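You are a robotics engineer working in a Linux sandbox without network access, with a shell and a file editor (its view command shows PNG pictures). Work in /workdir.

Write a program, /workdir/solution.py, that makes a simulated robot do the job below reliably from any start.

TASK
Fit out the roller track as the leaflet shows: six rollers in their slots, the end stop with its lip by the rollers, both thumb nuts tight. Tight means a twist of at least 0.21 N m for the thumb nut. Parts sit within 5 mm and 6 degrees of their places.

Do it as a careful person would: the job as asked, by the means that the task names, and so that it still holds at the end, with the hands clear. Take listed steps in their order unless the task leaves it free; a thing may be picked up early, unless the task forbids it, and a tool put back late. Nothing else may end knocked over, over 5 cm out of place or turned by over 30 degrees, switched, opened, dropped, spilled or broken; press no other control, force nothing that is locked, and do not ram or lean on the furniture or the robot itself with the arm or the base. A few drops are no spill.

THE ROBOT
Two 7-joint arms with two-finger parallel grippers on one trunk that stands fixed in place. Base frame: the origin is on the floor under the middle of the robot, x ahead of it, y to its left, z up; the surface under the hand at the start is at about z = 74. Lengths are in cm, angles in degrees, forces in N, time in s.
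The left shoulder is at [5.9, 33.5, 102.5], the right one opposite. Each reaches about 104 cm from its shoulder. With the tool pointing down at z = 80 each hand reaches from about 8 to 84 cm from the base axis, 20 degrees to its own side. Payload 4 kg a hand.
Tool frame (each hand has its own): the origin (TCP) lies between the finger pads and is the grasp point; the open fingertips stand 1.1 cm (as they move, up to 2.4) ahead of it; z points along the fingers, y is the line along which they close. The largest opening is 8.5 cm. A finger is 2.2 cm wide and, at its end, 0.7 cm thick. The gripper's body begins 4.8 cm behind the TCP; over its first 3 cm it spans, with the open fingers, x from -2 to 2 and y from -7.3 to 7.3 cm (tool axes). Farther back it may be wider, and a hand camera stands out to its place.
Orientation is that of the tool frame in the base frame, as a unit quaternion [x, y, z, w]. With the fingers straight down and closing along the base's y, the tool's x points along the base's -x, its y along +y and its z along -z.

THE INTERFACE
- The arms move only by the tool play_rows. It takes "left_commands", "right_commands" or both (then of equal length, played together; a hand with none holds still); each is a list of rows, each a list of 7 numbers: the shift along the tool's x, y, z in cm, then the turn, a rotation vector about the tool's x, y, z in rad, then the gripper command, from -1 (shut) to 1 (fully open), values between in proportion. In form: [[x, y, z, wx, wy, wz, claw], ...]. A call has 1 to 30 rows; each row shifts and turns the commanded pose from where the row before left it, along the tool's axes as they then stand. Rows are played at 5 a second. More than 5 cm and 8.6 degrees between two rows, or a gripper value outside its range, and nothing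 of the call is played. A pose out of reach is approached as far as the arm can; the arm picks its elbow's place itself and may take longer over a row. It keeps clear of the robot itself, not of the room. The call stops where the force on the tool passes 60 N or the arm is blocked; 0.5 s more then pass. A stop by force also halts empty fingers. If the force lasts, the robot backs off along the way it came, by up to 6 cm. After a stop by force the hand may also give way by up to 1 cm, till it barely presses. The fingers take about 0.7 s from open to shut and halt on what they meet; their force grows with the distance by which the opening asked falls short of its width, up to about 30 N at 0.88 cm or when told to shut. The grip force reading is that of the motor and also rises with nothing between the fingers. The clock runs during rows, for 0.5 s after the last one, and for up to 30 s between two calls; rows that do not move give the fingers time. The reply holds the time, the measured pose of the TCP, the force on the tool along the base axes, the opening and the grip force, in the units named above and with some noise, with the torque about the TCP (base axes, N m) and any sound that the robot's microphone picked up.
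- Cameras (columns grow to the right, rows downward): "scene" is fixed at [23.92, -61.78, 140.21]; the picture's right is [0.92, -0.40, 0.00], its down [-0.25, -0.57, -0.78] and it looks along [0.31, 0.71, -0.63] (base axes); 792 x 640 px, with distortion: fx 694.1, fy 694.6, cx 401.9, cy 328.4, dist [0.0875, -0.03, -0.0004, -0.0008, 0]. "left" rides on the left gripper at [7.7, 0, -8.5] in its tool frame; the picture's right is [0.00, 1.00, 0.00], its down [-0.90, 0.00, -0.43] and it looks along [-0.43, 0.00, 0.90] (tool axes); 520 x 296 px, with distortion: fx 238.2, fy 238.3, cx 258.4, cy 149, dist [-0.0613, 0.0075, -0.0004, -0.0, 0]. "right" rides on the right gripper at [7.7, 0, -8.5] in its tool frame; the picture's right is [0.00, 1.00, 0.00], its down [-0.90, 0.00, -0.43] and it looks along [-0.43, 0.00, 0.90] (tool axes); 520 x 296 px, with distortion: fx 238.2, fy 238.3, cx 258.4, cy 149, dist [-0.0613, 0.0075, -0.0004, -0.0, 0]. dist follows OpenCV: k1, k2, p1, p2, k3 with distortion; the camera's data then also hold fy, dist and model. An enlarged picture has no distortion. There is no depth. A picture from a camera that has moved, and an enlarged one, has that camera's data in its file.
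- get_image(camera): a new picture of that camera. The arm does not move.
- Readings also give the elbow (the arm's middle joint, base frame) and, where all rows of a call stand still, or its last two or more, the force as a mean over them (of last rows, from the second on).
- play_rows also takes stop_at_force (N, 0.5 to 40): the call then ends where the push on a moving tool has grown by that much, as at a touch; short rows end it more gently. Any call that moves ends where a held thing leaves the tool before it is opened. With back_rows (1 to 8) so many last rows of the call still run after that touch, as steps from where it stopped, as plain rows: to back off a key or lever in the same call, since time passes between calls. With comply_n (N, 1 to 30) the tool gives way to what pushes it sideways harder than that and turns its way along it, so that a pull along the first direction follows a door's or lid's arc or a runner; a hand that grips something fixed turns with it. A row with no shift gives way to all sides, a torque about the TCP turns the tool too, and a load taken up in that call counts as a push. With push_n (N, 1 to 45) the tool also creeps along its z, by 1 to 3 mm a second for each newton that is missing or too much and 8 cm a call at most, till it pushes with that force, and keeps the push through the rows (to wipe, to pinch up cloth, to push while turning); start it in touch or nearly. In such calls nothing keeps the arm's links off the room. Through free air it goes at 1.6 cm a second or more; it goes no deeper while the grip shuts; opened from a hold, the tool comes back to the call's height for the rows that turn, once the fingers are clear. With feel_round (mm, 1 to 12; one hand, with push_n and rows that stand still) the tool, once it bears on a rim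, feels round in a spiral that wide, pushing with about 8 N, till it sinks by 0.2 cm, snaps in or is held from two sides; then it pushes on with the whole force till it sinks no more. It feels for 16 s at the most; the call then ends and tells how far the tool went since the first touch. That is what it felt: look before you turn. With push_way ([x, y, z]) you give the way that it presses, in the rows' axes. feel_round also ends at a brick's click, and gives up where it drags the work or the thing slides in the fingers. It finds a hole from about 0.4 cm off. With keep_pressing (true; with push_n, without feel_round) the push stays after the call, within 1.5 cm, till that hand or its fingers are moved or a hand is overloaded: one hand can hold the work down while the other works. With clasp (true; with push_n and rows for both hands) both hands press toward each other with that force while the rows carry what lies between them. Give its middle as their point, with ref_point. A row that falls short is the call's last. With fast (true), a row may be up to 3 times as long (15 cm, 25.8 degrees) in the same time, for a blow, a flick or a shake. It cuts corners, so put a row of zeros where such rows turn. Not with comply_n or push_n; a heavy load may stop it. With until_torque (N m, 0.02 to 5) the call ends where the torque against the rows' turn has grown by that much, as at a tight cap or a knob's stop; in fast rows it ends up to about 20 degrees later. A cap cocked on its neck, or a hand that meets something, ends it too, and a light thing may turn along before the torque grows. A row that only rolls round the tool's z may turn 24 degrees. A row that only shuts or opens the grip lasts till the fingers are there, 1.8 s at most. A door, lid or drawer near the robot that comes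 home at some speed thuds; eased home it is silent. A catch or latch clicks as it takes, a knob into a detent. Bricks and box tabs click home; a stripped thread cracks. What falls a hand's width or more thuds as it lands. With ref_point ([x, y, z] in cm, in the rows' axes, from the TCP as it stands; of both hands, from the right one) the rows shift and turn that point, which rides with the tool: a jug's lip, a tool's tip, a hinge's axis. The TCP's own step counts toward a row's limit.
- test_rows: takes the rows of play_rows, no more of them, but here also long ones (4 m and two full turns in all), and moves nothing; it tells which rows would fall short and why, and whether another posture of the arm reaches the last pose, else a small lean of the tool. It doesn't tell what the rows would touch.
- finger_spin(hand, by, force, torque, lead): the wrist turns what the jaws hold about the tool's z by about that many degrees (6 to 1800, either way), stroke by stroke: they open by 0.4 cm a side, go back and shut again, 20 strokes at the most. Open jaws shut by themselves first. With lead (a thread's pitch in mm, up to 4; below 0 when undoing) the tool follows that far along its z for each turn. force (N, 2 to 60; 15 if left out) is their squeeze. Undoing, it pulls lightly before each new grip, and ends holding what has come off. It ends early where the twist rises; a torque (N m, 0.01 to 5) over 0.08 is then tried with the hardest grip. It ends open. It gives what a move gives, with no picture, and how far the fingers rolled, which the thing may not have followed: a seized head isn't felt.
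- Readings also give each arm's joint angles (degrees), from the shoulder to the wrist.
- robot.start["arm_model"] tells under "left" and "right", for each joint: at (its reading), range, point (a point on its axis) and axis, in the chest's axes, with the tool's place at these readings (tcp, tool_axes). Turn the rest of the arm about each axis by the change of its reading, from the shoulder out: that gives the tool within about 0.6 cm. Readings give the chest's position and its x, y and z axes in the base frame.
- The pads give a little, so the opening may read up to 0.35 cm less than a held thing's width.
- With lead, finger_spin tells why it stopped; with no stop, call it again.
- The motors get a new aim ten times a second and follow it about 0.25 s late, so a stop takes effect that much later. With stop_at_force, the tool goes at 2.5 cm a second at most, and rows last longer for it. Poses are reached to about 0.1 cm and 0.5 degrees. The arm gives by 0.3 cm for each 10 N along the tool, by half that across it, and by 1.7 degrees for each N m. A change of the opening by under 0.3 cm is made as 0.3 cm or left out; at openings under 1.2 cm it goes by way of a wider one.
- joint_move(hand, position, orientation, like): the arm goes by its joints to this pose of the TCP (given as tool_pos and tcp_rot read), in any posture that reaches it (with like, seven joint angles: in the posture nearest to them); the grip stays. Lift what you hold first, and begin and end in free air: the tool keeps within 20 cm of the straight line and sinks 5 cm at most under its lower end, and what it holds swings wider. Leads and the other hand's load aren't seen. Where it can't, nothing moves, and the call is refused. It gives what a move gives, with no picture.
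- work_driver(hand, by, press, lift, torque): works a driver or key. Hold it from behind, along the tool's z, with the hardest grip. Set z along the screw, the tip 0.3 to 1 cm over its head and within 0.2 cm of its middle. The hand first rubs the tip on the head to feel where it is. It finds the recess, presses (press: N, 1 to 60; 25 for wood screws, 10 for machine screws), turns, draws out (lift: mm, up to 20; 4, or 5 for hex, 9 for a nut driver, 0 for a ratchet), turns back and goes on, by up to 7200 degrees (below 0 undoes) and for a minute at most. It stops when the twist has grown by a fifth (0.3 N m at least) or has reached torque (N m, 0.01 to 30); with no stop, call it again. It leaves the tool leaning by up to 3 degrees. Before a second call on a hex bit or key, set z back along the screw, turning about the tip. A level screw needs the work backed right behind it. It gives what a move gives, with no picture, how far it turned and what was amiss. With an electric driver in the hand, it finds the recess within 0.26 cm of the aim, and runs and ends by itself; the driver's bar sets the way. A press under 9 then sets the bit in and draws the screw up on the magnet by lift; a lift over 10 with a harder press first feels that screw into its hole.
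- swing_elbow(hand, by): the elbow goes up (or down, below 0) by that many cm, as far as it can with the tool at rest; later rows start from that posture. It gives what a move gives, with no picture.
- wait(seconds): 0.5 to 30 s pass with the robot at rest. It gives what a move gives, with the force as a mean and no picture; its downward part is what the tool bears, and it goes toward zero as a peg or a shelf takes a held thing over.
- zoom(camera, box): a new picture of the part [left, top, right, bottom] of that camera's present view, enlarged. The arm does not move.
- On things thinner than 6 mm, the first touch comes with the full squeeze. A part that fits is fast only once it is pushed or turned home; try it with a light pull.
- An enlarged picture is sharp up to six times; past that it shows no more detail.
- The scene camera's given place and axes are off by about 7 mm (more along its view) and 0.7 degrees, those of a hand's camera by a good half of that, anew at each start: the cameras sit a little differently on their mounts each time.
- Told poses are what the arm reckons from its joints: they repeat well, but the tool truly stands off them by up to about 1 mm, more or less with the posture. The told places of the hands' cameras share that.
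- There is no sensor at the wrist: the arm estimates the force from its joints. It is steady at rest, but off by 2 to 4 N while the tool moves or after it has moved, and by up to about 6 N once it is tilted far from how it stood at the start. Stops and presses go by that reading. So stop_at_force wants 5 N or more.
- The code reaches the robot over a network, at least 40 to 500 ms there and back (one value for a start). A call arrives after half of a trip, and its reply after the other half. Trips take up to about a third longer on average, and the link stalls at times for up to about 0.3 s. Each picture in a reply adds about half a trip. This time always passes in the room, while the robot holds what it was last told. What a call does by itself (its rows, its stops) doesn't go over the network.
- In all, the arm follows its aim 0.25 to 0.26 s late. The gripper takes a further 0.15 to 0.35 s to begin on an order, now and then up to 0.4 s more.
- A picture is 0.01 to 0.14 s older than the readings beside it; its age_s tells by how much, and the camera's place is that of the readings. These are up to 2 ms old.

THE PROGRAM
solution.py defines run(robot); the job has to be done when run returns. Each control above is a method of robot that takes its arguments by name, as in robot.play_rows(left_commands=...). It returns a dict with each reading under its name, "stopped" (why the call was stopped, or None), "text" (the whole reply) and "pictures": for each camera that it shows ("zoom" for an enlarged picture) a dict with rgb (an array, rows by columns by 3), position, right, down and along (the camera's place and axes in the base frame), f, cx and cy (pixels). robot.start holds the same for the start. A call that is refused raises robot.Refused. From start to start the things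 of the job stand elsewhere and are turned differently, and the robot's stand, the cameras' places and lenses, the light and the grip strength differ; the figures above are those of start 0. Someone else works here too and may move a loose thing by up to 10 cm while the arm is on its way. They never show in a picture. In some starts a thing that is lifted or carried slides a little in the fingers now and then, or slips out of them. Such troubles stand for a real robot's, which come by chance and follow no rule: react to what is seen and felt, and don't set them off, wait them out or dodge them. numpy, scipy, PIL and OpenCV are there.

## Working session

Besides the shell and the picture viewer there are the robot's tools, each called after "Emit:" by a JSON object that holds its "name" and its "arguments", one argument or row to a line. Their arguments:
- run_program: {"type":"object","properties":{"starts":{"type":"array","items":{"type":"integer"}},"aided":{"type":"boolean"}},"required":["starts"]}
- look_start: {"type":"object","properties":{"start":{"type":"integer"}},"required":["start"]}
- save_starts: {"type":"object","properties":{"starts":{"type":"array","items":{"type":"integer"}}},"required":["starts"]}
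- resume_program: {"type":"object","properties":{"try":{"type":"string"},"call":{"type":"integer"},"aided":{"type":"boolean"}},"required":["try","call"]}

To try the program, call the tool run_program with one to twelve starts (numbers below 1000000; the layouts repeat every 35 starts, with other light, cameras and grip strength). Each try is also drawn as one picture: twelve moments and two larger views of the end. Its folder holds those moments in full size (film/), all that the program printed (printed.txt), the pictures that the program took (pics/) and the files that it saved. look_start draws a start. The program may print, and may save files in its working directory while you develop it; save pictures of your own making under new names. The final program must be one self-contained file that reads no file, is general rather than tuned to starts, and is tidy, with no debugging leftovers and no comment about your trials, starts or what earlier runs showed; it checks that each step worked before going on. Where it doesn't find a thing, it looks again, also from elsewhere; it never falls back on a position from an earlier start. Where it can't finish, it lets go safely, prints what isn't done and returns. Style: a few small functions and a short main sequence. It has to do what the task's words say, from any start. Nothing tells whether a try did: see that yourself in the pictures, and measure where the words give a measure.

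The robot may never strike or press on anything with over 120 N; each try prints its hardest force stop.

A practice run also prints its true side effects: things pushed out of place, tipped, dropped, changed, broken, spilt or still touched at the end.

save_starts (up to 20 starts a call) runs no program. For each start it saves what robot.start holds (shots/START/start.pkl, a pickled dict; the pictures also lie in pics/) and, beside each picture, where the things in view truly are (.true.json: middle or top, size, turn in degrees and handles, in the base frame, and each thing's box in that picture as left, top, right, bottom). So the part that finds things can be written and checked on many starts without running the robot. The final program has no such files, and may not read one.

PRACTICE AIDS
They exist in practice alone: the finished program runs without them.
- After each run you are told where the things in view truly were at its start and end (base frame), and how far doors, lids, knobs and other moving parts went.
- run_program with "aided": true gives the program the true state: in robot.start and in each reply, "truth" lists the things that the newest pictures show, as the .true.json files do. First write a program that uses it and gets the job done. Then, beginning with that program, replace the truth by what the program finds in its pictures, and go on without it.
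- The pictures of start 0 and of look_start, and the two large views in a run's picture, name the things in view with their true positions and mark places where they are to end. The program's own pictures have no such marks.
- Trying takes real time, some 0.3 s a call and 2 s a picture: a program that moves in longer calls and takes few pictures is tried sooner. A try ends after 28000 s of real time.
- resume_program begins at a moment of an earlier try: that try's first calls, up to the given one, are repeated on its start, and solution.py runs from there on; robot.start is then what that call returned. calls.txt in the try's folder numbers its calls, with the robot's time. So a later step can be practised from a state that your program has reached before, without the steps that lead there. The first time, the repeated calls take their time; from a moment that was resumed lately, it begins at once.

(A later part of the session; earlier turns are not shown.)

```bash
cd /workdir && cat src/e_job.py dev/tail.py dev/build.sh
```

```text
# ---------------------------------------------------------------- the job

# at: the part's place in the track's frame; clear: from this far above, it touches nothing yet
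Place = namedtuple("Place", "name at clear yaws")
STEPS = [Place(name, pose(0, y, AXLE_HEIGHT), 3.0, (0, 180))
         for name in ("steel", "rubber") for y, wanted in zip(SLOT_Y, LEAFLET) if wanted == name]
STEPS += [Place("stop", pose(z=RAIL_TOP), STUD_TOP - RAIL_TOP + 0.4, (0,))]
STEPS += [Place("nut", pose(x, 0, NUT_SET_ON), 1.1, range(0, 360, 30)) for x in (STUD_X, -STUD_X)]
OUTLOOKS = [(-10, 6, 26, 15, 0), (0, 29, 24, 90, 0), (0, 5, 22, 90, 0), (3, 17, 24, 180, 25), (3, 4, 14.5, 180, 0)]
SLIPS = {"nut": moves(x=(0.8, 0.1), z=(0.8, 0.1))}
SLIPS["steel"] = SLIPS["rubber"] = SLIPS["stop"] = moves(x=(2, 0.25), z=(1.5, 0.25), pitch=(30, 3))
NEAR_MISSES = [0, 0, 0.2, -0.2, 0.1, -0.1, 0.35, -0.35]
CRUISE = TABLE + 14.5


class Setback(Exception):
    """A move went otherwise than meant."""


class Part:
    def __init__(self, name, at):
        self.name, self.at = name, at


def shapes(parts):
    return [(KINDS[part.name].shape, part.at) for part in parts]


def sits_at(name, at, goal):
    miss = inv(goal) @ at
    high, tilt = (0.6, 0.07) if name in LEAFLET else (0.35, 0.045)
    return -0.9 < miss[2, 3] < high and norm(miss[:2, 3]) < 0.55 and (name == "nut" or abs(miss[2, 0]) < tilt)


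class Job:
    def __init__(self, robot):
        self.robot, self.hands = robot, [Hand(robot, side) for side in ("left", "right")]
        self.track, self.views, self.loose, self.fitted = None, [], [], []
        self.random, self.setbacks, self.origin = np.random.default_rng(0), 0, None

    def go(self, hand, *goals, **options):
        if not hand.move(*map(hand.drawn_in, goals), **options):
            raise Setback("the hand was stopped on its way")

    def travel(self, hand, goal, via=()):
        """Go there over the work with the other hand at rest, and keep back from the leaflet while turning."""
        other = self.hands[hand.sense > 0]
        if apart(other.at, other.rest) > 3:
            self.go(other, *self.route(other.at, other.rest))
        self.go(hand, *self.route(hand.at, goal, via))

    def route(self, start, goal, via=()):
        ends = [raised(at, max(CRUISE - at[2, 3], 0)) for at in (start, goal)]
        limit = np.inf if self.track is None else self.track[0, 3] + 12.5
        middle = [ends[0], *(placed([x, y, ends[1][2, 3]], at[:3, :3]) for (x, y), at in zip(via, ends)), ends[1]]
        lift = raised(start, min(ends[0][2, 3] - start[2, 3], 3))
        return [lift, ends[0], *(pose(x=min(limit - at[0, 3], 0)) @ at for at in middle), ends[1], goal]

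    def find_track(self):
        hand = self.hands[0]
        for x, y in ((53, 8), (60, -5), (45, 25), (45, -10)):
            self.travel(hand, pose(x, y, 104) @ DOWN)
            if found := detect([hand.look()], "track", [0], (62, -5), (25, 35)):
                self.track = found[0]
                return
        raise Setback("the track is not to be seen")

    def look_round(self, hand, shift):
        hand.grip(8.5)
        for x, y, z, yaw, lean in OUTLOOKS:
            outlook = pose(x + shift[0] - abs(shift[0]) / 2, 16 + (y + shift[1]) * hand.sense, z, yaw * hand.sense)
            self.travel(hand, self.track @ outlook @ DOWN @ pose(pitch=lean))
            yield hand.look()

    def survey(self):
        """Look over the table with both hands and find the parts that are not yet fitted."""
        shift = self.random.uniform(-1, 1, 2) * min(2 * self.setbacks, 6)
        left, right = (list(self.look_round(hand, shift)) for hand in self.hands)
        if not self.views:
            calibrate(left, self.track)
            calibrate(right, self.track)
            self.track = fit(left + right, KINDS["track"], self.track, FREEDOM["track"], reach=1.0)[0]
        self.views, self.loose = [view.without(shapes(self.fitted)) for view in left + right], []
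        for name, count in Counter(place.name for place in STEPS[len(self.fitted):]).items():
            for heights in (KINDS[name].heights[:1], KINDS[name].heights):
                found = detect(self.views, name, heights, apply(self.track, [2, 16, 0])[:2], (28, 56))
                if len(found) >= count:
                    break
            self.loose += [Part(name, locate(self.views, name, at)) for at in found[:count]]

    def relief(self, but):
        return Relief(shapes(part for part in [Part("track", self.track), *self.fitted, *self.loose] if part is not but))

    def plan(self, part, goals, leans=LEANS):
        return best_plan(self.hands, part, goals, leans, self.relief(part), self.track[0, 3] + 17,
                         lambda: self.random.uniform(0, min(self.setbacks, 3)))

    def is_bare(self, points):
        """Whether some view shows nothing but the table at these points."""
        return any(sample(view.classes["plain"] * (1 - view.classes["dark"]) * view.free, view.project(points)[None]).mean() > 0.97
                   for view in self.views)

    def plan_aside(self, part):
        """A plan to a bare spot in front of the track that both hands reach."""
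        corners, relief, spots = np.vstack(KINDS[part.name].shape), self.relief(part), []
        patch = box(*(np.arange(-half - 2.5, half + 2.6, 1.0) for half in corners.max(axis=0)[:2]), [corners[:, 2].min()])
        for x, y in product((-14.5, -17.5, -20.5), range(-12, 36, 3)):
            spot = self.track @ pose(x, y, -corners[:, 2].min(), 90)
            if (all(norm(hand.stretch(raised(spot, 6) @ DOWN)) < REACH - 1 for hand in self.hands)
                    and relief.under(apply(spot, patch)).max() < TABLE + 0.1 and self.is_bare(apply(spot, patch))):
                spots.append(spot)
        spots.sort(key=lambda spot: apart(spot, self.track))
        return self.plan(part, [spot @ pose(yaw=yaw) for spot in spots[:3] for yaw in (0, 180)])

    def next_move(self, place):
        """The plan to carry out next, and whether it ends at the place; parts in the frame go out first."""
        parts = [part for part in self.loose if part.name == place.name]
        goals = [self.track @ place.at @ pose(yaw=yaw) for yaw in place.yaws]
        for leans in ((0,), (0, 9, -9)) if place.name == "nut" else (LEANS,):
            if plan := min(filter(None, (self.plan(part, goals, leans) for part in parts)), key=lambda plan: plan.cost, default=None):
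                break
        inside = [part for part in self.loose if place.name != "nut" and not (plan and part is plan.part)
                  and (abs(apply(inv(self.track), part.at[:3, 3])[:2] - (0, 16)) < (8, 19)).all()]
        if plan and not inside:
            return plan, True
        for part in inside or sorted(parts, key=lambda part: -part.at[0, 3]):
            if plan := self.plan_aside(part):
                return plan, False
        raise Setback("no such part is in sight and within reach")

    def pick(self, plan):
        """Grip the part, checking on the way down that it is still there."""
        hand, part, hold, views = plan.hand, plan.part, HOLDS[plan.part.name], []
        hand.grip(hold.opening)
        self.travel(hand, raised(part.at @ plan.take, 8))
        for height in (1.5, 0):
            views.append(hand.look())
            at, share = measure(views[-1], part.name, part.at)
            if share < 0.45 or apart(at, part.at) > 1.5:
                raise Setback("the part is not where it was")
            part.at = fit(views, KINDS[part.name], at, FREEDOM[part.name], reach=0.25)[0]
            hand.move(raised(part.at @ plan.take, height), step=0.7, stop_at_force=10)
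            if apart(hand.at, raised(part.at @ plan.take, height)) > 0.5:
                raise Setback("the fingers met something")
        hand.grip(0)
        self.origin = hand.at
        if abs(hand.gap - hold.width) > 0.25:
            raise Setback("the grip missed the part")

    def sight(self, plan, held):
        """From one view: the part's pose in the tool's frame, and the goal's pose as the track shows there."""
        hand, name, kind, hold = plan.hand, plan.part.name, KINDS[plan.part.name], HOLDS[plan.part.name]
        if abs(hand.gap - hold.width) > 0.25:
            raise Setback("the part has slipped out")
        view, pads = hand.look(), inv(held) @ pose(z=tip_ahead(hold.width) - hold.depth)
        starts = hand.at @ held, align(view, kind, hand.at @ held, pads @ SLIPS[name] @ inv(pads))
        fits = [fit([view], kind, start, [0.15, 0.02, 0.06, 0.1, 0.6 * (name != "nut"), 0.1], pads, 0.3) for start in starts]
        at, share = fits[int(fits[1][1] > fits[0][1] + 0.1)]
        if share < 0.4:
            raise Setback("the part sits askew in the fingers")
        view = view.without([(kind.shape, at), *shapes(self.fitted)])
        near = pose(*apply(inv(self.track), at[:3, 3]))
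        track = fit([view], KINDS["track"], self.track, [0.1, 0.1, 0, 0, 0, 0.1], near, 0.3)[0]
        return inv(hand.at) @ at, track @ inv(self.track) @ plan.goal

    def detour(self, plan):
        """Points that lead a nut beside the rollers to its stud, as it could fall between them."""
        (x, y, _), goal = (apply(inv(self.track), at[:3, 3]) for at in (plan.part.at, plan.goal))
        if plan.part.name != "nut" or not self.fitted or y < 0 or abs(goal[0]) > 9:
            return []
        return apply(self.track, [(np.copysign(12, x), y, 0), (np.copysign(12, x), -1.5, 0)])[:, :2]

    def set_in(self, plan, clear, on_studs):
        """Carry the part to its goal and lower it until it is seen to sit there."""
        hand, above = plan.hand, plan.goal @ plan.give
        self.travel(hand, raised(above, max(CRUISE - above[2, 3], clear + 2)), self.detour(plan))
        held, goal = self.sight(plan, inv(plan.give))
        for offset in NEAR_MISSES:
            self.go(hand, raised(goal @ inv(held), clear + 1), raised(goal @ inv(held), clear), step=1.0)
            held, goal = self.sight(plan, held)
            seat = goal @ pose(x=offset) @ inv(held)
            hand.settle(raised(seat, clear))
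            hand.move(raised(seat, -0.3), step=0.3, stop_at_force=7)
            if on_studs and hand.at[2, 3] > seat[2, 3] + 0.3:
                hand.feel_in()
            held, goal = self.sight(plan, held)
            if sits_at(plan.part.name, hand.at @ held, goal):
                plan.part.at = hand.at @ held
                return
            hand.move(raised(hand.at, seat[2, 3] + clear + 1 - hand.at[2, 3]), step=0.5)
        raise Setback("the part does not go in")

    def tighten(self, plan):
        """Spin the nut down its stud until it takes the torque, and snug it up."""
        hand, start = plan.hand, plan.hand.at
        upright = angle(start[:3, 2], [0, 0, -1]) < 3
        for stroke in range(6 if upright else 40):
            if not upright:
                hand.move(raised(start, max(-THREAD * stroke / 4, NUT_TIGHT - NUT_SET_ON)) @ pose(yaw=-45), step=2)
            if hand.spin(1800 if upright else 90, 0.25) and start[2, 3] - hand.at[2, 3] > 0.4:
                hand.spin(60, 0.4)
                plan.part.at = raised(plan.goal, NUT_TIGHT - NUT_SET_ON)
                return
        raise Setback("the nut does not come tight")

    def release(self, plan):
        """Let go, rise, and see that the part has stayed."""
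        hand, part = plan.hand, plan.part
        hand.grip(max(HOLDS[part.name].width + 0.7, hand.gap))
        self.go(hand, raised(hand.at, 3), raised(hand.at, 8), step=1.5)
        goal = raised(plan.goal, part.at[2, 3] - plan.goal[2, 3]) if part.name == "nut" else plan.goal
        part.at, share = measure(hand.look(), part.name, goal)
        if share < 0.4 or not sits_at(part.name, part.at, goal):
            raise Setback("the part has not stayed where it was put")

    def let_go(self, plan):
        """After a setback: put back what the hand still holds, and open it."""
        hand = plan.hand
        if hand.claw == -1 and hand.gap > 0.2 and apart(hand.at, self.origin) > 0.5:
            self.travel(hand, raised(self.origin, 7))
            hand.move(self.origin, step=0.4, stop_at_force=12)
        hand.grip(max(HOLDS[plan.part.name].opening, hand.gap))

    def fit_part(self, place):
        """Bring a part to this place; after a setback look again and try anew."""
        self.setbacks = 0
        while self.setbacks < TRIES:
            plan = None
            try:
                plan, final = self.next_move(place)
                self.pick(plan)
                self.set_in(plan, place.clear if final else 1.0, final and place.name not in LEAFLET)
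                if final and place.name == "nut":
                    self.tighten(plan)
                self.release(plan)
                if final:
                    self.loose.remove(plan.part)
                    self.fitted.append(plan.part)
                    return
            except Setback as why:
                print(f"{place.name}: {why}")
                self.setbacks += 1
                if plan:
                    self.let_go(plan)
                self.survey()
        raise Setback("no try worked")


TRIES = 3


def run(robot):
    job = Job(robot)
    try:
        job.find_track()
        job.survey()
        for place in STEPS:
            job.fit_part(place)
    except Setback as why:
        print(f"Not done ({why}):", ", ".join(place.name for place in STEPS[len(job.fitted):]))
    job.travel(job.hands[0], job.hands[0].rest)

# ---- development logging
import pickle as _pk, time as _tm, traceback as _tb, sys as _sys
_NAMES={'steel roller':'steel','rubber roller':'rubber','end stop':'stop','thumb nut':'nut'}
def ypr(T): return np.r_[T[:3, 3], Rotation.from_matrix(T[:3, :3]).as_euler('ZYX', degrees=True)]
class _Log:
    def __init__(s, robot):
        s.r, s.start, s.Refused, s.calls, s.n = robot, robot.start, robot.Refused, [], 0
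        s.truth = robot.start.get('truth'); s.state = robot.start
        s.f = open('log.txt', 'w'); s.pics = []
    def say(s, *a):
        with np.printoptions(precision=2, suppress=True, linewidth=250): print(f'[{s.n}]', *a, file=s.f, flush=True)
    def err(s, name, at):
        c = [t for t in s.truth or [] if _NAMES.get(t['name']) == name]
        if not c: return ''
        mid = apply(at, [0, 0, 2.5 if name == 'stop' else 0])
        t = min(c, key=lambda t: norm(mid - t['centre']))
        dy = (ypr(at)[3] - t['yaw'] - 90 + 90) % 180 - 90 if name != 'nut' else 0
        return f"ERR {np.round(mid - t['centre'], 2)} {dy:.1f} true {t['centre']} tilt {t['tilt']}"
    def __getattr__(s, name):
        def call(**kw):
            s.n += 1
            r = getattr(s.r, name)(**kw)
            if 'clock' in r:
                s.state = r
                side = kw.get('hand') or ('left' if 'left_commands' in kw else 'right')
                at = placed(r[side+'_tool_pos'], Rotation.from_quat(r[side+'_tcp_rot']).as_matrix())
                extra = {k: v for k, v in r.items() if not k.startswith(('left', 'right', 'chest', 'text', 'clock', 'truth', 'pictures')) and v}
                s.say('  >', name[:6], side[0], len(kw.get(side+'_commands', [])), {k: v for k, v in kw.items() if 'commands' not in k and k != 'hand'} or '', f"t={r['clock']}", unpack(at), 'gap', r[side+'_finger_gap'], 'F', r[side+'_force'], 'Tz', r[side+'_ft_torque'][2], 'q7', r[side+'_joint angles'][6], extra or '')
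            if r.get('pictures'):
                s.truth = r.get('truth')
                s.pics.append(dict(n=s.n, camera=kw.get('camera'), picture=list(r['pictures'].values())[0], truth=s.truth, state={k: v for k, v in s.state.items() if k not in ('pictures', 'truth', 'text', 'arm_model')}))
            return r
        return call
def _wrap(owner, name, after):
    old = getattr(owner, name)
    def new(*a, **k):
        try: r = old(*a, **k)
        except Setback as why:
            if name != 'go': LOG.say('SETBACK in', name, why)
            raise
        after(r, *a, **k); return r
    setattr(owner, name, new)
_jobs = []; _depth = [0]; _fits = []
_wrap(Job, '__init__', lambda r, j, robot: _jobs.append(j))
_wrap(Job, 'survey', lambda r, j: (LOG.say('survey track', ypr(j.track), 'mounts', *[ypr(h.mount)[:4] for h in j.hands], 'cpu', round(_tm.process_time())), LOG.say('   loose', *[f'{p.name} {ypr(p.at)[:5].round(1)}' for p in j.loose])))
_wrap(Job, 'next_move', lambda r, j, place: LOG.say('PLAN', r[0].part.name, r[0].hand.side, 'final' if r[1] else 'aside', f'cost {r[0].cost:.1f} take', unpack(r[0].part.at @ r[0].take).round(0), 'give', unpack(r[0].goal @ r[0].give).round(0)))
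_wrap(Job, 'sight', lambda r, j, plan, held: LOG.say('sight', plan.part.name, 'slip', ypr(r[0] @ plan.give), 'goal', ypr(r[1])[:4] - ypr(plan.goal)[:4], 'miss', ypr(inv(r[1]) @ plan.hand.at @ r[0])[[0,1,2,4]], 'sh', np.array(_fits[-3:]), LOG.err(plan.part.name, plan.hand.at @ r[0])))
for _n in ('pick', 'set_in', 'tighten', 'release', 'let_go', 'travel'): _wrap(Job, _n, lambda *a, **k: None)
_fit, _measure, _detect = fit, measure, detect
def fit(*a, **k):
    r = _fit(*a, **k); _fits.append(r[1]); return r
def detect(*a, **k):
    _depth[0] += 1
    try: return _detect(*a, **k)
    finally: _depth[0] -= 1
def measure(views, name, at, *a, **k):
    r = _measure(views, name, at, *a, **k)
    if not _depth[0]: LOG.say('measure', name, ypr(r[0]), f'sh {r[1]:.2f}', np.array(_fits[-2:]), LOG.err(name, r[0]))
    return r
_run = run
def run(robot):
    global LOG
    LOG = _Log(robot)
    try:
        _run(LOG)
    except Exception:
        LOG.say(_tb.format_exc()); print(_tb.format_exc()[-600:])
    finally:
        LOG.say('END cpu', round(_tm.process_time()))
        for p in LOG.pics:
            p['picture'] = dict(p['picture']); p['picture']['rgb'] = cv2.imencode('.png', p['picture']['rgb'])[1]
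        j = _jobs[0]
        _pk.dump(dict(pics=LOG.pics, hands={h.side: (h.mount, h.white, j.track) for h in j.hands}), open('log.pkl', 'wb'))
#!/bin/bash
# build.sh [extra files]: all of src + extra -> solution.py   (dev/tail.py = logging)
cd /workdir; cat src/[a-e]_*.py "$@" > solution.py; python3 -m py_compile solution.py
```

```bash
cd /workdir && cat dev/lib.py dev/st.py dev/lg.sh dev/t20.py dev/t24.py && ls runs dev
```

```text
import pickle,json,time,sys
import glob
exec(''.join(open(f).read() for f in sorted(glob.glob('/workdir/src/[a-e]_*.py'))))
np.set_printoptions(precision=2,suppress=True,linewidth=200)
class FH:
    def __init__(s,at,gap=8.5): s.at=at;s.gap=gap;s.white=None;s.mount=np.eye(4);s.calibrated=False
def start_views(s):
    d=pickle.load(open(f'/workdir/shots/{s}/start.pkl','rb'))
    return [View(FH(placed(d[h+'_tool_pos'],Rotation.from_quat(d[h+'_tcp_rot']).as_matrix())),d['pictures'][h]) for h in('left','right')]
def truth(s):
    T={}
    for c in ['scene','left','right']:
        for t in json.load(open(f'/workdir/shots/{s}/pics/000_{c}.true.json'))['things']: T[(t['name'],tuple(t['centre']))]=t
    return list(T.values())
def ypr(T): return np.r_[T[:3,3],Rotation.from_matrix(T[:3,:3]).as_euler('ZYX',degrees=True)]
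def draw(v,items=(),k=2,gain=110):
    im=cv2.resize(np.clip(v.rgb[:,:,::-1]*gain+(1-v.free[...,None])*[0,0,40],0,255).astype('u1'),None,fx=k,fy=k,interpolation=cv2.INTER_CUBIC)
    for shape,at,col in items:
        for p in outline(v,shape if isinstance(shape,Kind) else Kind(shape,'x'),at)[1]: cv2.circle(im,tuple(np.round((p+.5)*k-.5).astype(int).tolist()),0,col,-1)
    return im
def grid(ims,cols,out='/workdir/dev/a.png'):
    H=max(i.shape[0] for i in ims);W=max(i.shape[1] for i in ims)
    ims=[np.pad(i,((0,H-i.shape[0]),(0,W-i.shape[1]),(0,0))) for i in ims]
    while len(ims)%cols: ims.append(ims[0]*0)
    cv2.imwrite(out,np.vstack([np.hstack(ims[i:i+cols]) for i in range(0,len(ims),cols)]))
def load(run,recal=False):
    d=pickle.load(open(glob.glob(f'/workdir/runs/{run}*/log.pkl')[0],'rb'));out={};H={}
    for p in d['pics']:
        c=p['camera'];pic=dict(p['picture']);pic['rgb']=cv2.imdecode(pic['rgb'],1)
        if c=='scene': continue
        st=p['state']
        if c not in H:
            H[c]=h=FH(None);h.mount,h.white,h.track=d['hands'][c];h.side=c
        h=H[c];h.at=placed(st[c+'_tool_pos'],Rotation.from_quat(st[c+'_tcp_rot']).as_matrix());h.gap=st[c+'_finger_gap']
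        v=View(h,pic).without([(finger_shape(h.gap),h.at)]);v.truth=p['truth'];v.n=p['n'];v.gap=h.gap;v.zoom='dist' not in pic;out[p['n']]=v
    if recal:
        for c,h in H.items(): calibrate([v for n,v in out.items() if v.hand is h and v.gap>8.45 and 3<n<=28],pose(*h.track[:2,3],74))
    return out
def true_track(V):
    T=next(iter(V.values())).hand.track; return pose(round(T[0,3]/5)*5,round((T[1,3]+8.8)/5)*5-8.8,74)
NAMES={'steel roller':'steel','rubber roller':'rubber','end stop':'stop','thumb nut':'nut'}
def true_parts(v):
    o=[]
    for t in v.truth or []:
        k=NAMES.get(t['name'])
        if k: o.append((k,pose(*np.subtract(t['centre'],[0,0,2.5 if k=='stop' else 0]),t['yaw']+(90 if k=='stop' else -90))))
    return o
import sys,re,glob,numpy as np
np.set_printoptions(precision=2,suppress=True,linewidth=200)
Z={};tries={}
for d in sorted(sum((glob.glob(f'/workdir/runs/{a}*/log.txt') for a in sys.argv[1:]),[])):
    last=None;out=[];name=None;n=0;per=[]
    for l in open(d):
        if m:=re.match(r'\[(\d+)\] PLAN (\w+) (\w+) (\w+)',l):
            if name: per.append(f'{name[:3]}{n}')
            name=m[2] if m[4]=='final' else m[2].upper();last=np.zeros(6);n=0;nm=0
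        if "'stop_at_force': 7" in l: n+=1
        if m:=re.match(r'\[(\d+)\] sight (\w+) slip \[([^]]*)\]',l):
            v=np.array(m[3].split(),float);dv=v-last;last=v
            if abs(dv[2])>.3 or abs(dv[4])>6 or abs(dv[0])>.5: out.append(f'[{m[1]}] slide {m[2]} {v[[0,2,4]]} '+''.join(re.findall(r'ERR \[[^]]*\]|tilt \d+',l)))
            if e:=re.search(r'ERR \[([^]]*)\]',l): Z.setdefault('held '+m[2],[]).append(np.array(e[1].split(),float))
        if m:=re.match(r'\[(\d+)\] (gripping) (\w+) .*ERR \[([^]]*)\]',l): Z.setdefault('pick '+m[3],[]).append(np.array(m[4].split(),float))
        if 'left the tool' in l: out.append(l.split()[0]+f' DROP {name} at '+re.search(r't=\S+ (\[[^]]*\])',l)[1])
        elif m:=re.search(r"'heard': '([^']*)'",l): out.append(l.split()[0]+' heard '+m[1])
        if 'SETBACK' in l: out.append(re.sub(r'SETBACK in ','',l.strip()))
    per.append(f'{name and name[:3]}{n}')
    print(d.split('/')[-2],' '.join(per))
    for o in out[:int(__import__('os').environ.get('N',8))]: print('    ',re.sub(' +',' ',o))
for k,v in sorted(Z.items()):
    v=np.array(v);print(k,len(v),'mean',v.mean(0),'sd',v.std(0),'max',abs(v).max(0))
#!/bin/bash
# lg.sh run [from [to]] : compact log without moves ; MOV=1 shows moves
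f=$(ls -d /workdir/runs/$1*/log.txt | head -1)
awk -v a=${2:-0} -v b=${3:-99999} -v m=${MOV:-0} '{n=substr($1,2)+0} n>=a && n<=b && (m || $2!=">" || /stopped|finger/)' $f | sed -E "s/ +/ /g; s/\[ /[/g; s/ \]/]/g; s/stopped in row/row/; s/the force on the tool changed by as much as/F/; s/'stop_at_force'/saf/; s/-0\. /0 /g; s/([ [-])0\./\1./g" | cut -c1-${W:-210}
exec(open('/workdir/dev/lib.py').read())
run=sys.argv[1];V=load(run);ims=[]
for n in map(int,sys.argv[2:]):
    n=min(V,key=lambda k:abs(k-n));v=V[n];im=draw(v,[],1.25,130)
    cv2.putText(im,str(n),(5,20),0,.7,(0,255,255),2);ims.append(im)
grid(ims,2 if len(ims)<5 else 3)
exec(open('/workdir/dev/lib.py').read())
ims=[]
for a in sys.argv[1:]:
    run,ns=a.split(':');V=load(run)
    for n in map(int,ns.split(',')):
        v=V[min(V,key=lambda k:abs(k-n))]
        im=draw(v,[(KINDS[k],at,(0,255,0)) for k,at in true_parts(v) if apart(at,v.tool)<7],3,150)[130:,450:1100].copy()
        cv2.putText(im,f'{run} {v.n}',(5,20),0,.7,(0,255,255),2);ims.append(im)
grid(ims,3)
dev:
a.png
b.png
base.py
build.sh
e1.py
e2.py
e3.py
fit2.py
fitdims.py
frames.json
layouts.py
leaf.py
lg.sh
lib.py
m0.png
m1.png
m2.png
mo.py
mont.py
o00.png
o01.png
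o02.png
o03.png
o04.png
o05.png
o06.png
o07.png
o08.png
o09.png
o1.txt
o10.png
o11.png
o12.png
o13.png
o14.png
o15.png
o16.png
o17.png
o18.png
o19.png
o2.txt
o20.png
o21.png
o22.png
o23.png
o24.png
o25.png
o26.png
o27.png
o28.png
o29.png
o30.png
o31.png
o32.png
o33.png
o34.png
o35.png
o36.png
o37.png
rect.py
st.py
t.txt
t1.py
t10.pkl
t10.py
t11.py
t12.pkl
t12.py
t2.pkl
t2.py
t20.py
t21.py
t22.py
t23.py
t24.py
t3.py
t4.py
t5.py
t6.py
t7.py
t8.py
t9.py
tail.py
tri.py
v00.png
v01.png
v02.png
v03.png
v04.png
v05.png
v06.png
v07.png
v08.png
v09.png
v1.py
v10.png
v11.png
v12.png
v13.png
v14.png
v15.png
v16.png
v17.png
v18.png
v19.png
v20.png
v21.png
v22.png
v23.png
v24.png
v25.png
v26.png
v27.png
v28.png
v29.png
v30.png
v31.png
v32.png
v33.png
v34.png
v35.png
v36.png
v37.png
x_-0.3.npy
x_0.3.npy
x_cam.npy
x_tool.npy

runs:
002_start1
004_start0
005_start0
006_start0
007_start36
007_start37
007_start40
007_start42
007_start45
007_start46
007_start47
007_start48
007_start54
007_start59
007_start66
007_start69
008_start45
008_start70
009_start70
010_start70
011_start70
012_start70
013_start70
014_start71
014_start72
014_start73
014_start74
014_start75
014_start76
```

View /workdir/start0/pics/000_scene.png

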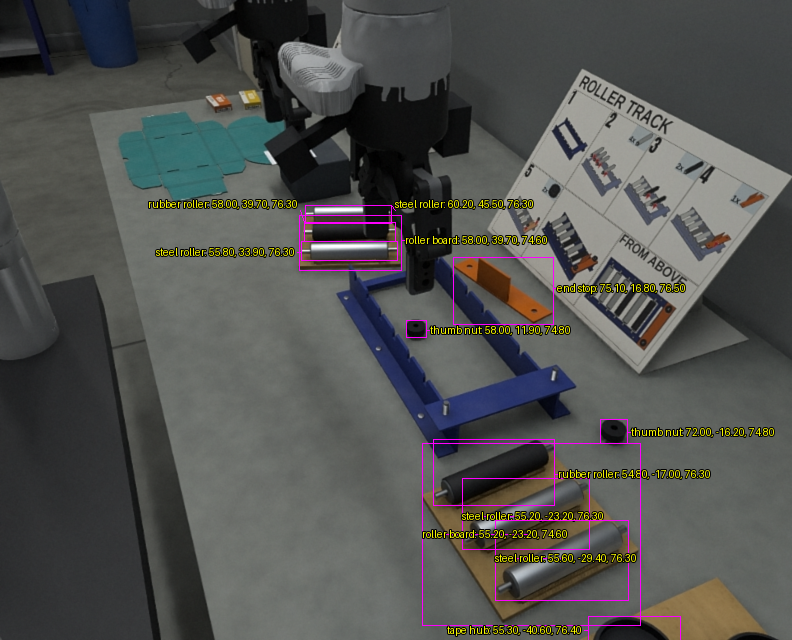

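```bash
cd /workdir && grep -n "Hold(" old/src_v1/*.py | head; python3 dev/st.py 014; dev/lg.sh 014_start72 20 110 | head -60
```

```text
old/src_v1/d_plan.py:6:HOLDS = {"steel": Hold((0, 0, 0), 0.9, 3.0, 4.5, (0, 180), (0,)),
old/src_v1/d_plan.py:7:         "rubber": Hold((0, 0, 0), 0.9, 3.2, 4.7, (0, 180), (0,)),
old/src_v1/d_plan.py:8:         "stop": Hold((0, 1.8, 3.5), 1.5, 0.4, 2.8, (0, 180), (0, 8, -8, 16, -16, 24, -24)),
old/src_v1/d_plan.py:9:         "nut": Hold((0, 0, 0.25), 0.5, 2.9, 4.5, range(0, 360, 30), (0,))}
014_start71 ste1 ste1 ste1 ste0
     [91] pick the part is not where it was
     [116] next_move no such part is in sight and within reach
     [140] next_move no such part is in sight and within reach
014_start72 ste1 ste1 ste1 ste1 rub1 rub1 sto1 nut1 nut1
014_start73 ste1 ste1 ste1 ste1 rub1 rub1 sto1 nut1 NUT1 nut1
014_start74 ste1 ste0 ste1 ste8
     [52] pick the part is not where it was
     [177] set_in the part does not go in
     [204] next_move no such part is in sight and within reach
     [228] next_move no such part is in sight and within reach
014_start75 NUT1 NUT8 NUT1 ste1 ste1 ste1 ste1 rub1 rub1 sto1 nut1 nut1
     [60] slide nut [ 0.65 -0.77 0. ] ERR [0.66 0.01 0.71]tilt 1
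     [128] set_in the part does not go in
014_start76 ste1 ste1 ste1 ste1 rub3 rub1 sto1 nut1 nut0 nut0
     [121] slide rubber [ 0.48 -0.48 3.27] ERR [ 0.49 -0.07 0.61]tilt 90
     [123] slide rubber [-0.38 0.03 -0.01] ERR [-0.47 -0.11 0.13]tilt 94
     [213] tighten the nut does not come tight
     [242] pick the part is not where it was
     [270] pick the part is not where it was
held nut 47 mean [0.17 0.02 0.19] sd [0.32 0.07 0.37] max [0.66 0.18 0.75]
held rubber 28 mean [-0.11 -0.03  0.04] sd [0.19 0.05 0.13] max [0.49 0.11 0.61]
held steel 80 mean [0.   0.02 0.02] sd [0.08 0.07 0.08] max [0.48 0.21 0.22]
held stop 12 mean [ 0.    0.01 -0.03] sd [0.05 0.07 0.07] max [0.11 0.12 0.13]
[26] survey track [60.01 -8.76 74. .01 . .] mounts [-.28 .41 .56 -.] [.33 -.37 .06 .03] cpu 57
[26] loose steel [57. 32.2 76.3 3.7 -.2] steel [56.1 44.7 76.2 4.1 .] steel [70.1 -29.8 75.4 14.1 .1] steel [68.6 -23.5 75.6 14. -.2] rubber [67. -17.3 76.2 14. .4] rubber [56.6 38.4 76.2 4. .2] stop [74.6 26.5
[26] PLAN steel left final cost 11.2 take [57. 32. 78. -176. . -.] give [60. 23. 79. -180. 0 .]
[30] measure steel [56.94 32.16 76.23 3.71 -.25 .] sh .79 [.79 .79] ERR [-.06 .06 -.07] -.3 true [57.0, 32.1, 76.3] tilt 90
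[32] measure steel [56.9 32.14 76.2 3.72 -.2 .] sh .74 [.74 .74] ERR [-.1 .04 -.1] -.3 true [57.0, 32.1, 76.3] tilt 90
[36] sight steel slip [.01 .01 .01 .04 -.07 -.] goal [.01 .02 . .] miss [-.03 -.12 8.96 .3] sh [.83 .83 .96] ERR [-.02 .04 -.04] -.3 true [60.0, 22.9, 87.0] tilt 91
[38] sight steel slip [-.01 -.01 -.02 .04 -.1 .] goal [. .08 . -.04] miss [-.01 -.03 2.99 -.13] sh [.78 .78 .92] ERR [-.1 .08 -.01] .3 true [60.1, 23.0, 81.0] tilt 90
[42] > play_r l 13 {saf: 7} t=113.7 [59.99 23.09 79.29 179.89 .34 -.34] gap 2.92 F [1.1, -.7, -2.0] Tz .0 q7 -4.3 {'stopped': "row 13 (left hand): F was asked; the commanded pose now lies on the row's line, as 
[43] sight steel slip [.07 . -.07 .03 -.43 .] goal [0 .06 . -.01] miss [.06 . .04 .09] sh [.63 .63 .92] ERR [-.04 .1 .04] -.1 true [60.1, 23.0, 78.0] tilt 90
[46] measure steel [60.04 23.13 77.95 . 0 .] sh .76 [.76 .76] ERR [-.06 .13 -.05] .0 true [60.1, 23.0, 78.0] tilt 90
[46] PLAN steel left final cost 12.2 take [56. 45. 77. -176. 0 .] give [60. 18. 79. -180. 0 .]
[49] measure steel [56.12 44.54 76.15 3.78 -.03 -.] sh .86 [.86 .84] ERR [-.08 .04 -.15] -.2 true [56.2, 44.5, 76.3] tilt 90
[51] measure steel [56.05 44.55 76.19 3.75 -.09 -.] sh .82 [.82 .82] ERR [-.15 .05 -.11] -.3 true [56.2, 44.5, 76.3] tilt 90
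[55] sight steel slip [-.04 -.01 .02 -.07 .23 -.] goal [. .03 . .03] miss [-.13 .03 8.95 -.35] sh [.84 .84 .86] ERR [-.03 .09 -.05] -.2 true [59.9, 18.0, 87.0] tilt 90
[57] sight steel slip [-.01 -.01 .02 -.11 .28 -.] goal [-.02 .03 . -.] miss [. . 3.03 .06] sh [.64 .67 .9] ERR [-.11 .07 .03] -.1 true [60.1, 18.0, 81.0] tilt 90
[60] sight steel slip [.19 -.01 -.03 -.12 -.01 -.] goal [0 .03 . .04] miss [.24 .03 .04 .12] sh [.65 .4 .95] ERR [.15 .09 .04] -.1 true [60.1, 18.0, 78.0] tilt 90
[63] measure steel [60.15 18.1 77.99 .14 -.02 -.] sh .62 [.62 .62] ERR [.05 .1 -.01] .1 true [60.1, 18.0, 78.0] tilt 90
[63] PLAN steel right final cost 15.6 take [69. -24. 77. -166. . -.] give [60. 13. 79. -180. 0 .]
[67] measure steel [68.28 -23.26 75.66 13.86 -.23 .] sh .70 [.7 .7] ERR [-.12 .04 -.64] -.1 true [68.4, -23.3, 76.3] tilt 90
[69] measure steel [68.37 -23.3 76.04 13.99 -.08 .] sh .66 [.66 .66] ERR [-.03 . -.26] -.0 true [68.4, -23.3, 76.3] tilt 90
[73] sight steel slip [.09 0 .01 .04 .02 .] goal [-.06 -.1 . -.] miss [-.64 -.66 8.95 .09] sh [.85 .85 .8] ERR [-.1 -.02 -.05] .1 true [59.4, 12.3, 87.0] tilt 91
[75] sight steel slip [.09 .01 .02 .06 .03 .] goal [-.08 -.11 . -.02] miss [-.03 .05 3.01 -.03] sh [.79 .79 .78] ERR [-.1 -.02 -.09] .1 true [60.0, 13.0, 81.1] tilt 90
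[81] sight steel slip [.08 . -.02 .07 -.38 -.] goal [-.05 -.03 . -.03] miss [.01 .01 -.04 -.08] sh [.59 .57 .52] ERR [-.04 .01 -.04] .0 true [60.0, 13.0, 78.0] tilt 90
[84] measure steel [60.18 13.01 78.05 .49 .12 .] sh .57 [.57 .57] ERR [.18 .01 .05] .5 true [60.0, 13.0, 78.0] tilt 90
[84] PLAN steel right final cost 14.9 take [70. -30. 77. -166. 0 .] give [60. 3. 79. -180. 0 .]
[87] measure steel [69.82 -29.28 75.56 13.84 .14 .] sh .74 [.49 .74] ERR [-.08 .02 -.74] -.2 true [69.9, -29.3, 76.3] tilt 90
[89] measure steel [69.89 -29.32 76.01 14. .3 .] sh .68 [.68 .53] ERR [-.01 -.02 -.29] -.0 true [69.9, -29.3, 76.3] tilt 90
[93] sight steel slip [-.05 .01 . .11 .03 -.] goal [-.04 -.02 . .01] miss [-.13 -.04 9.03 .09] sh [.83 .83 .72] ERR [-.07 -.02 -.07] .1 true [59.9, 3.0, 87.1] tilt 90
[95] sight steel slip [-.05 .01 . .18 -.04 -.] goal [-.04 -.05 . -.] miss [-.01 .02 2.96 .04] sh [.82 .82 .71] ERR [-.04 .01 -.04] .1 true [60.0, 3.0, 81.0] tilt 90
[98] sight steel slip [-.1 . -.04 .19 -.42 -.] goal [-.06 -.07 . -.01] miss [.04 .05 -.06 .3] sh [.59 .52 .69] ERR [-.11 .02 -.06] .0 true [60.1, 3.0, 78.0] tilt 90
[101] measure steel [60.03 2.99 77.94 .2 .01 .] sh .69 [.69 .69] ERR [-.07 -.01 -.06] .2 true [60.1, 3.0, 78.0] tilt 90
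[101] PLAN rubber left final cost 12.8 take [57. 38. 78. -176. 0 .] give [60. 8. 79. -180. 0 .]
[105] measure rubber [56.52 38.35 76.17 3.8 .17 -.] sh .89 [.89 .89] ERR [-.08 .05 -.13] -.2 true [56.6, 38.3, 76.3] tilt 90
[107] measure rubber [56.49 38.34 76.23 3.79 -.05 -.] sh .92 [.92 .92] ERR [-.11 .04 -.07] -.2 true [56.6, 38.3, 76.3] tilt 90
```

```bash
cd /workdir && for r in 014_start71 014_start74 014_start72 014_start76; do echo $r; grep -E "PLAN|play_r . 2  " runs/$r/log.txt | awk '/PLAN/{n=$3; k=0; printf "\n%s %s: ", $1,$3} /play_r/{k++; if(k==2){ for(i=1;i<=NF;i++) if($i=="gap") printf "%s gap %s", $0, $(i+1)}}' | sed -E 's/ +/ /g' | cut -c1-150 | grep -E "steel|rubber"; done; python3 dev/t20.py 014_start72 49 51 87 105
```

```text
014_start71
[26] steel: [34] > play_r l 2 t=103.4 [ 54. 30.97 77.63 -179.31 0.35 -0.46] gap 2.93 F [2.2, -0.7, 1.8] Tz 0.03 q7 -6.7 gap 2.93
[47] steel: [54] > play_r l 2 t=133.2 [ 53.74 43.46 77.61 -179.08 -0. 0.34] gap 2.93 F [0.2, 0.5, 1.9] Tz -0.04 q7 9.3 gap 2.93
[67] steel: [75] > play_r r 2 t=170.3 [ 56.95 -22.86 77.68 -163.06 2.3 -7.66] gap 2.95 F [-2.2, 0.7, 0.3] Tz 0.18 q7 -21.0 gap 2.95
[88] steel: [92] > play_r r 2 t=197.8 [ 58.82 -29.24 84.42 -162.75 0.34 0.05] gap 4.44 F [-1.0, 0.2, -0.6] Tz 0.0 q7 -4.8 gap 4.44
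014_start74
[26] steel: [34] > play_r l 2 t=110.1 [ 54.07 31.39 77.61 -159.02 0.08 -0.45] gap 2.92 F [-0.2, 0.2, 3.1] Tz 0.19 q7 -22.6 gap 2.92
[47] steel: [53] > play_r l 2 t=141.5 [ 49.54 43. 78.77 -158.57 0.27 0.4 ] gap 4.56 F [0.5, -0.5, 1.4] Tz 0.13 q7 -8.3 gap 4.56
[77] steel: [85] > play_r l 2 t=247.1 [ 49.33 42.94 77.65 -158.87 2.67 -7.43] gap 2.96 F [-0.1, -0.7, 1.3] Tz 0.14 q7 -29.1 gap 2.96
[95] steel: [103] > play_r r 2 t=285.1 [ 59.53 -22.54 77.74 173.33 -0.71 -8.23] gap 2.92 F [0.4, -1.0, 1.6] Tz 0.18 q7 -46.5 gap 2.92
014_start72
[26] steel: [34] > play_r l 2 t=101.6 [ 56.9 32.16 77.64 -176.22 -0.1 -0.35] gap 2.92 F [-0.5, -0.6, 2.6] Tz 0.07 q7 2.5 gap 2.92
[46] steel: [53] > play_r l 2 t=129.5 [ 56.11 44.54 77.67 -176.33 0.23 -0.11] gap 2.92 F [0.6, -0.2, 2.3] Tz -0.04 q7 16.2 gap 2.92
[63] steel: [71] > play_r r 2 t=161.6 [ 68.31 -23.3 77.61 -165.75 -0.07 -0.36] gap 2.92 F [0.4, -0.2, 2.2] Tz -0.06 q7 -0.2 gap 2.92
[84] steel: [91] > play_r r 2 t=193.0 [ 69.99 -29.27 77.61 -165.75 0. 0. ] gap 2.92 F [-0.5, 0.6, 2.4] Tz -0.06 q7 7.2 gap 2.92
[101] rubber: [109] > play_r l 2 t=226.4 [ 56.55 38.34 77.64 -176.22 0.48 -0.56] gap 2.99 F [0.1, 0.1, 1.7] Tz 0.04 q7 5.7 gap 2.99
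[120] rubber: [128] > play_r r 2 t=259.3 [ 66.84 -17.29 77.59 -166.33 0.24 -0.09] gap 3.03 F [0.6, 0.3, 1.8] Tz 0.18 q7 -2.0 gap 3.03
014_start76
[30] steel: [38] > play_r l 2 t=110.1 [ 56.85 43.08 77.69 166.22 -0.03 -0.23] gap 2.92 F [0.7, -0.3, 4.5] Tz 0.05 q7 40.8 gap 2.92
[51] steel: [58] > play_r l 2 t=138.6 [ 59.84 55.09 77.7 165.64 0.2 -0.26] gap 2.92 F [0.2, -1.2, 1.7] Tz 0.01 q7 49.5 gap 2.92
[71] steel: [78] > play_r l 2 t=168.7 [ 52.86 -13.72 77.71 -175.99 0.35 -0.22] gap 2.92 F [1.3, 1.3, 3.8] Tz -0.09 q7 -38.4 gap 2.92
[91] steel: [99] > play_r r 2 t=203.8 [ 53.42 -19.86 77.65 -176.1 0. -0.11] gap 2.92 F [1.3, 0.5, 3.3] Tz 0.04 q7 -11.8 gap 2.92
[111] rubber: [119] > play_r l 2 t=238.3 [ 58.33 49.1 77.73 166.11 -0.17 -0.44] gap 3.05 F [0.1, 0.5, 1.0] Tz -0.06 q7 46.2 gap 3.05
[149] rubber: [157] > play_r r 2 t=291.0 [ 52.6 -7.48 77.63 -175.99 0.24 -0.22] gap 3.05 F [-0.3, 0.8, 1.9] Tz 0.11 q7 -20.0 gap 3.05
```

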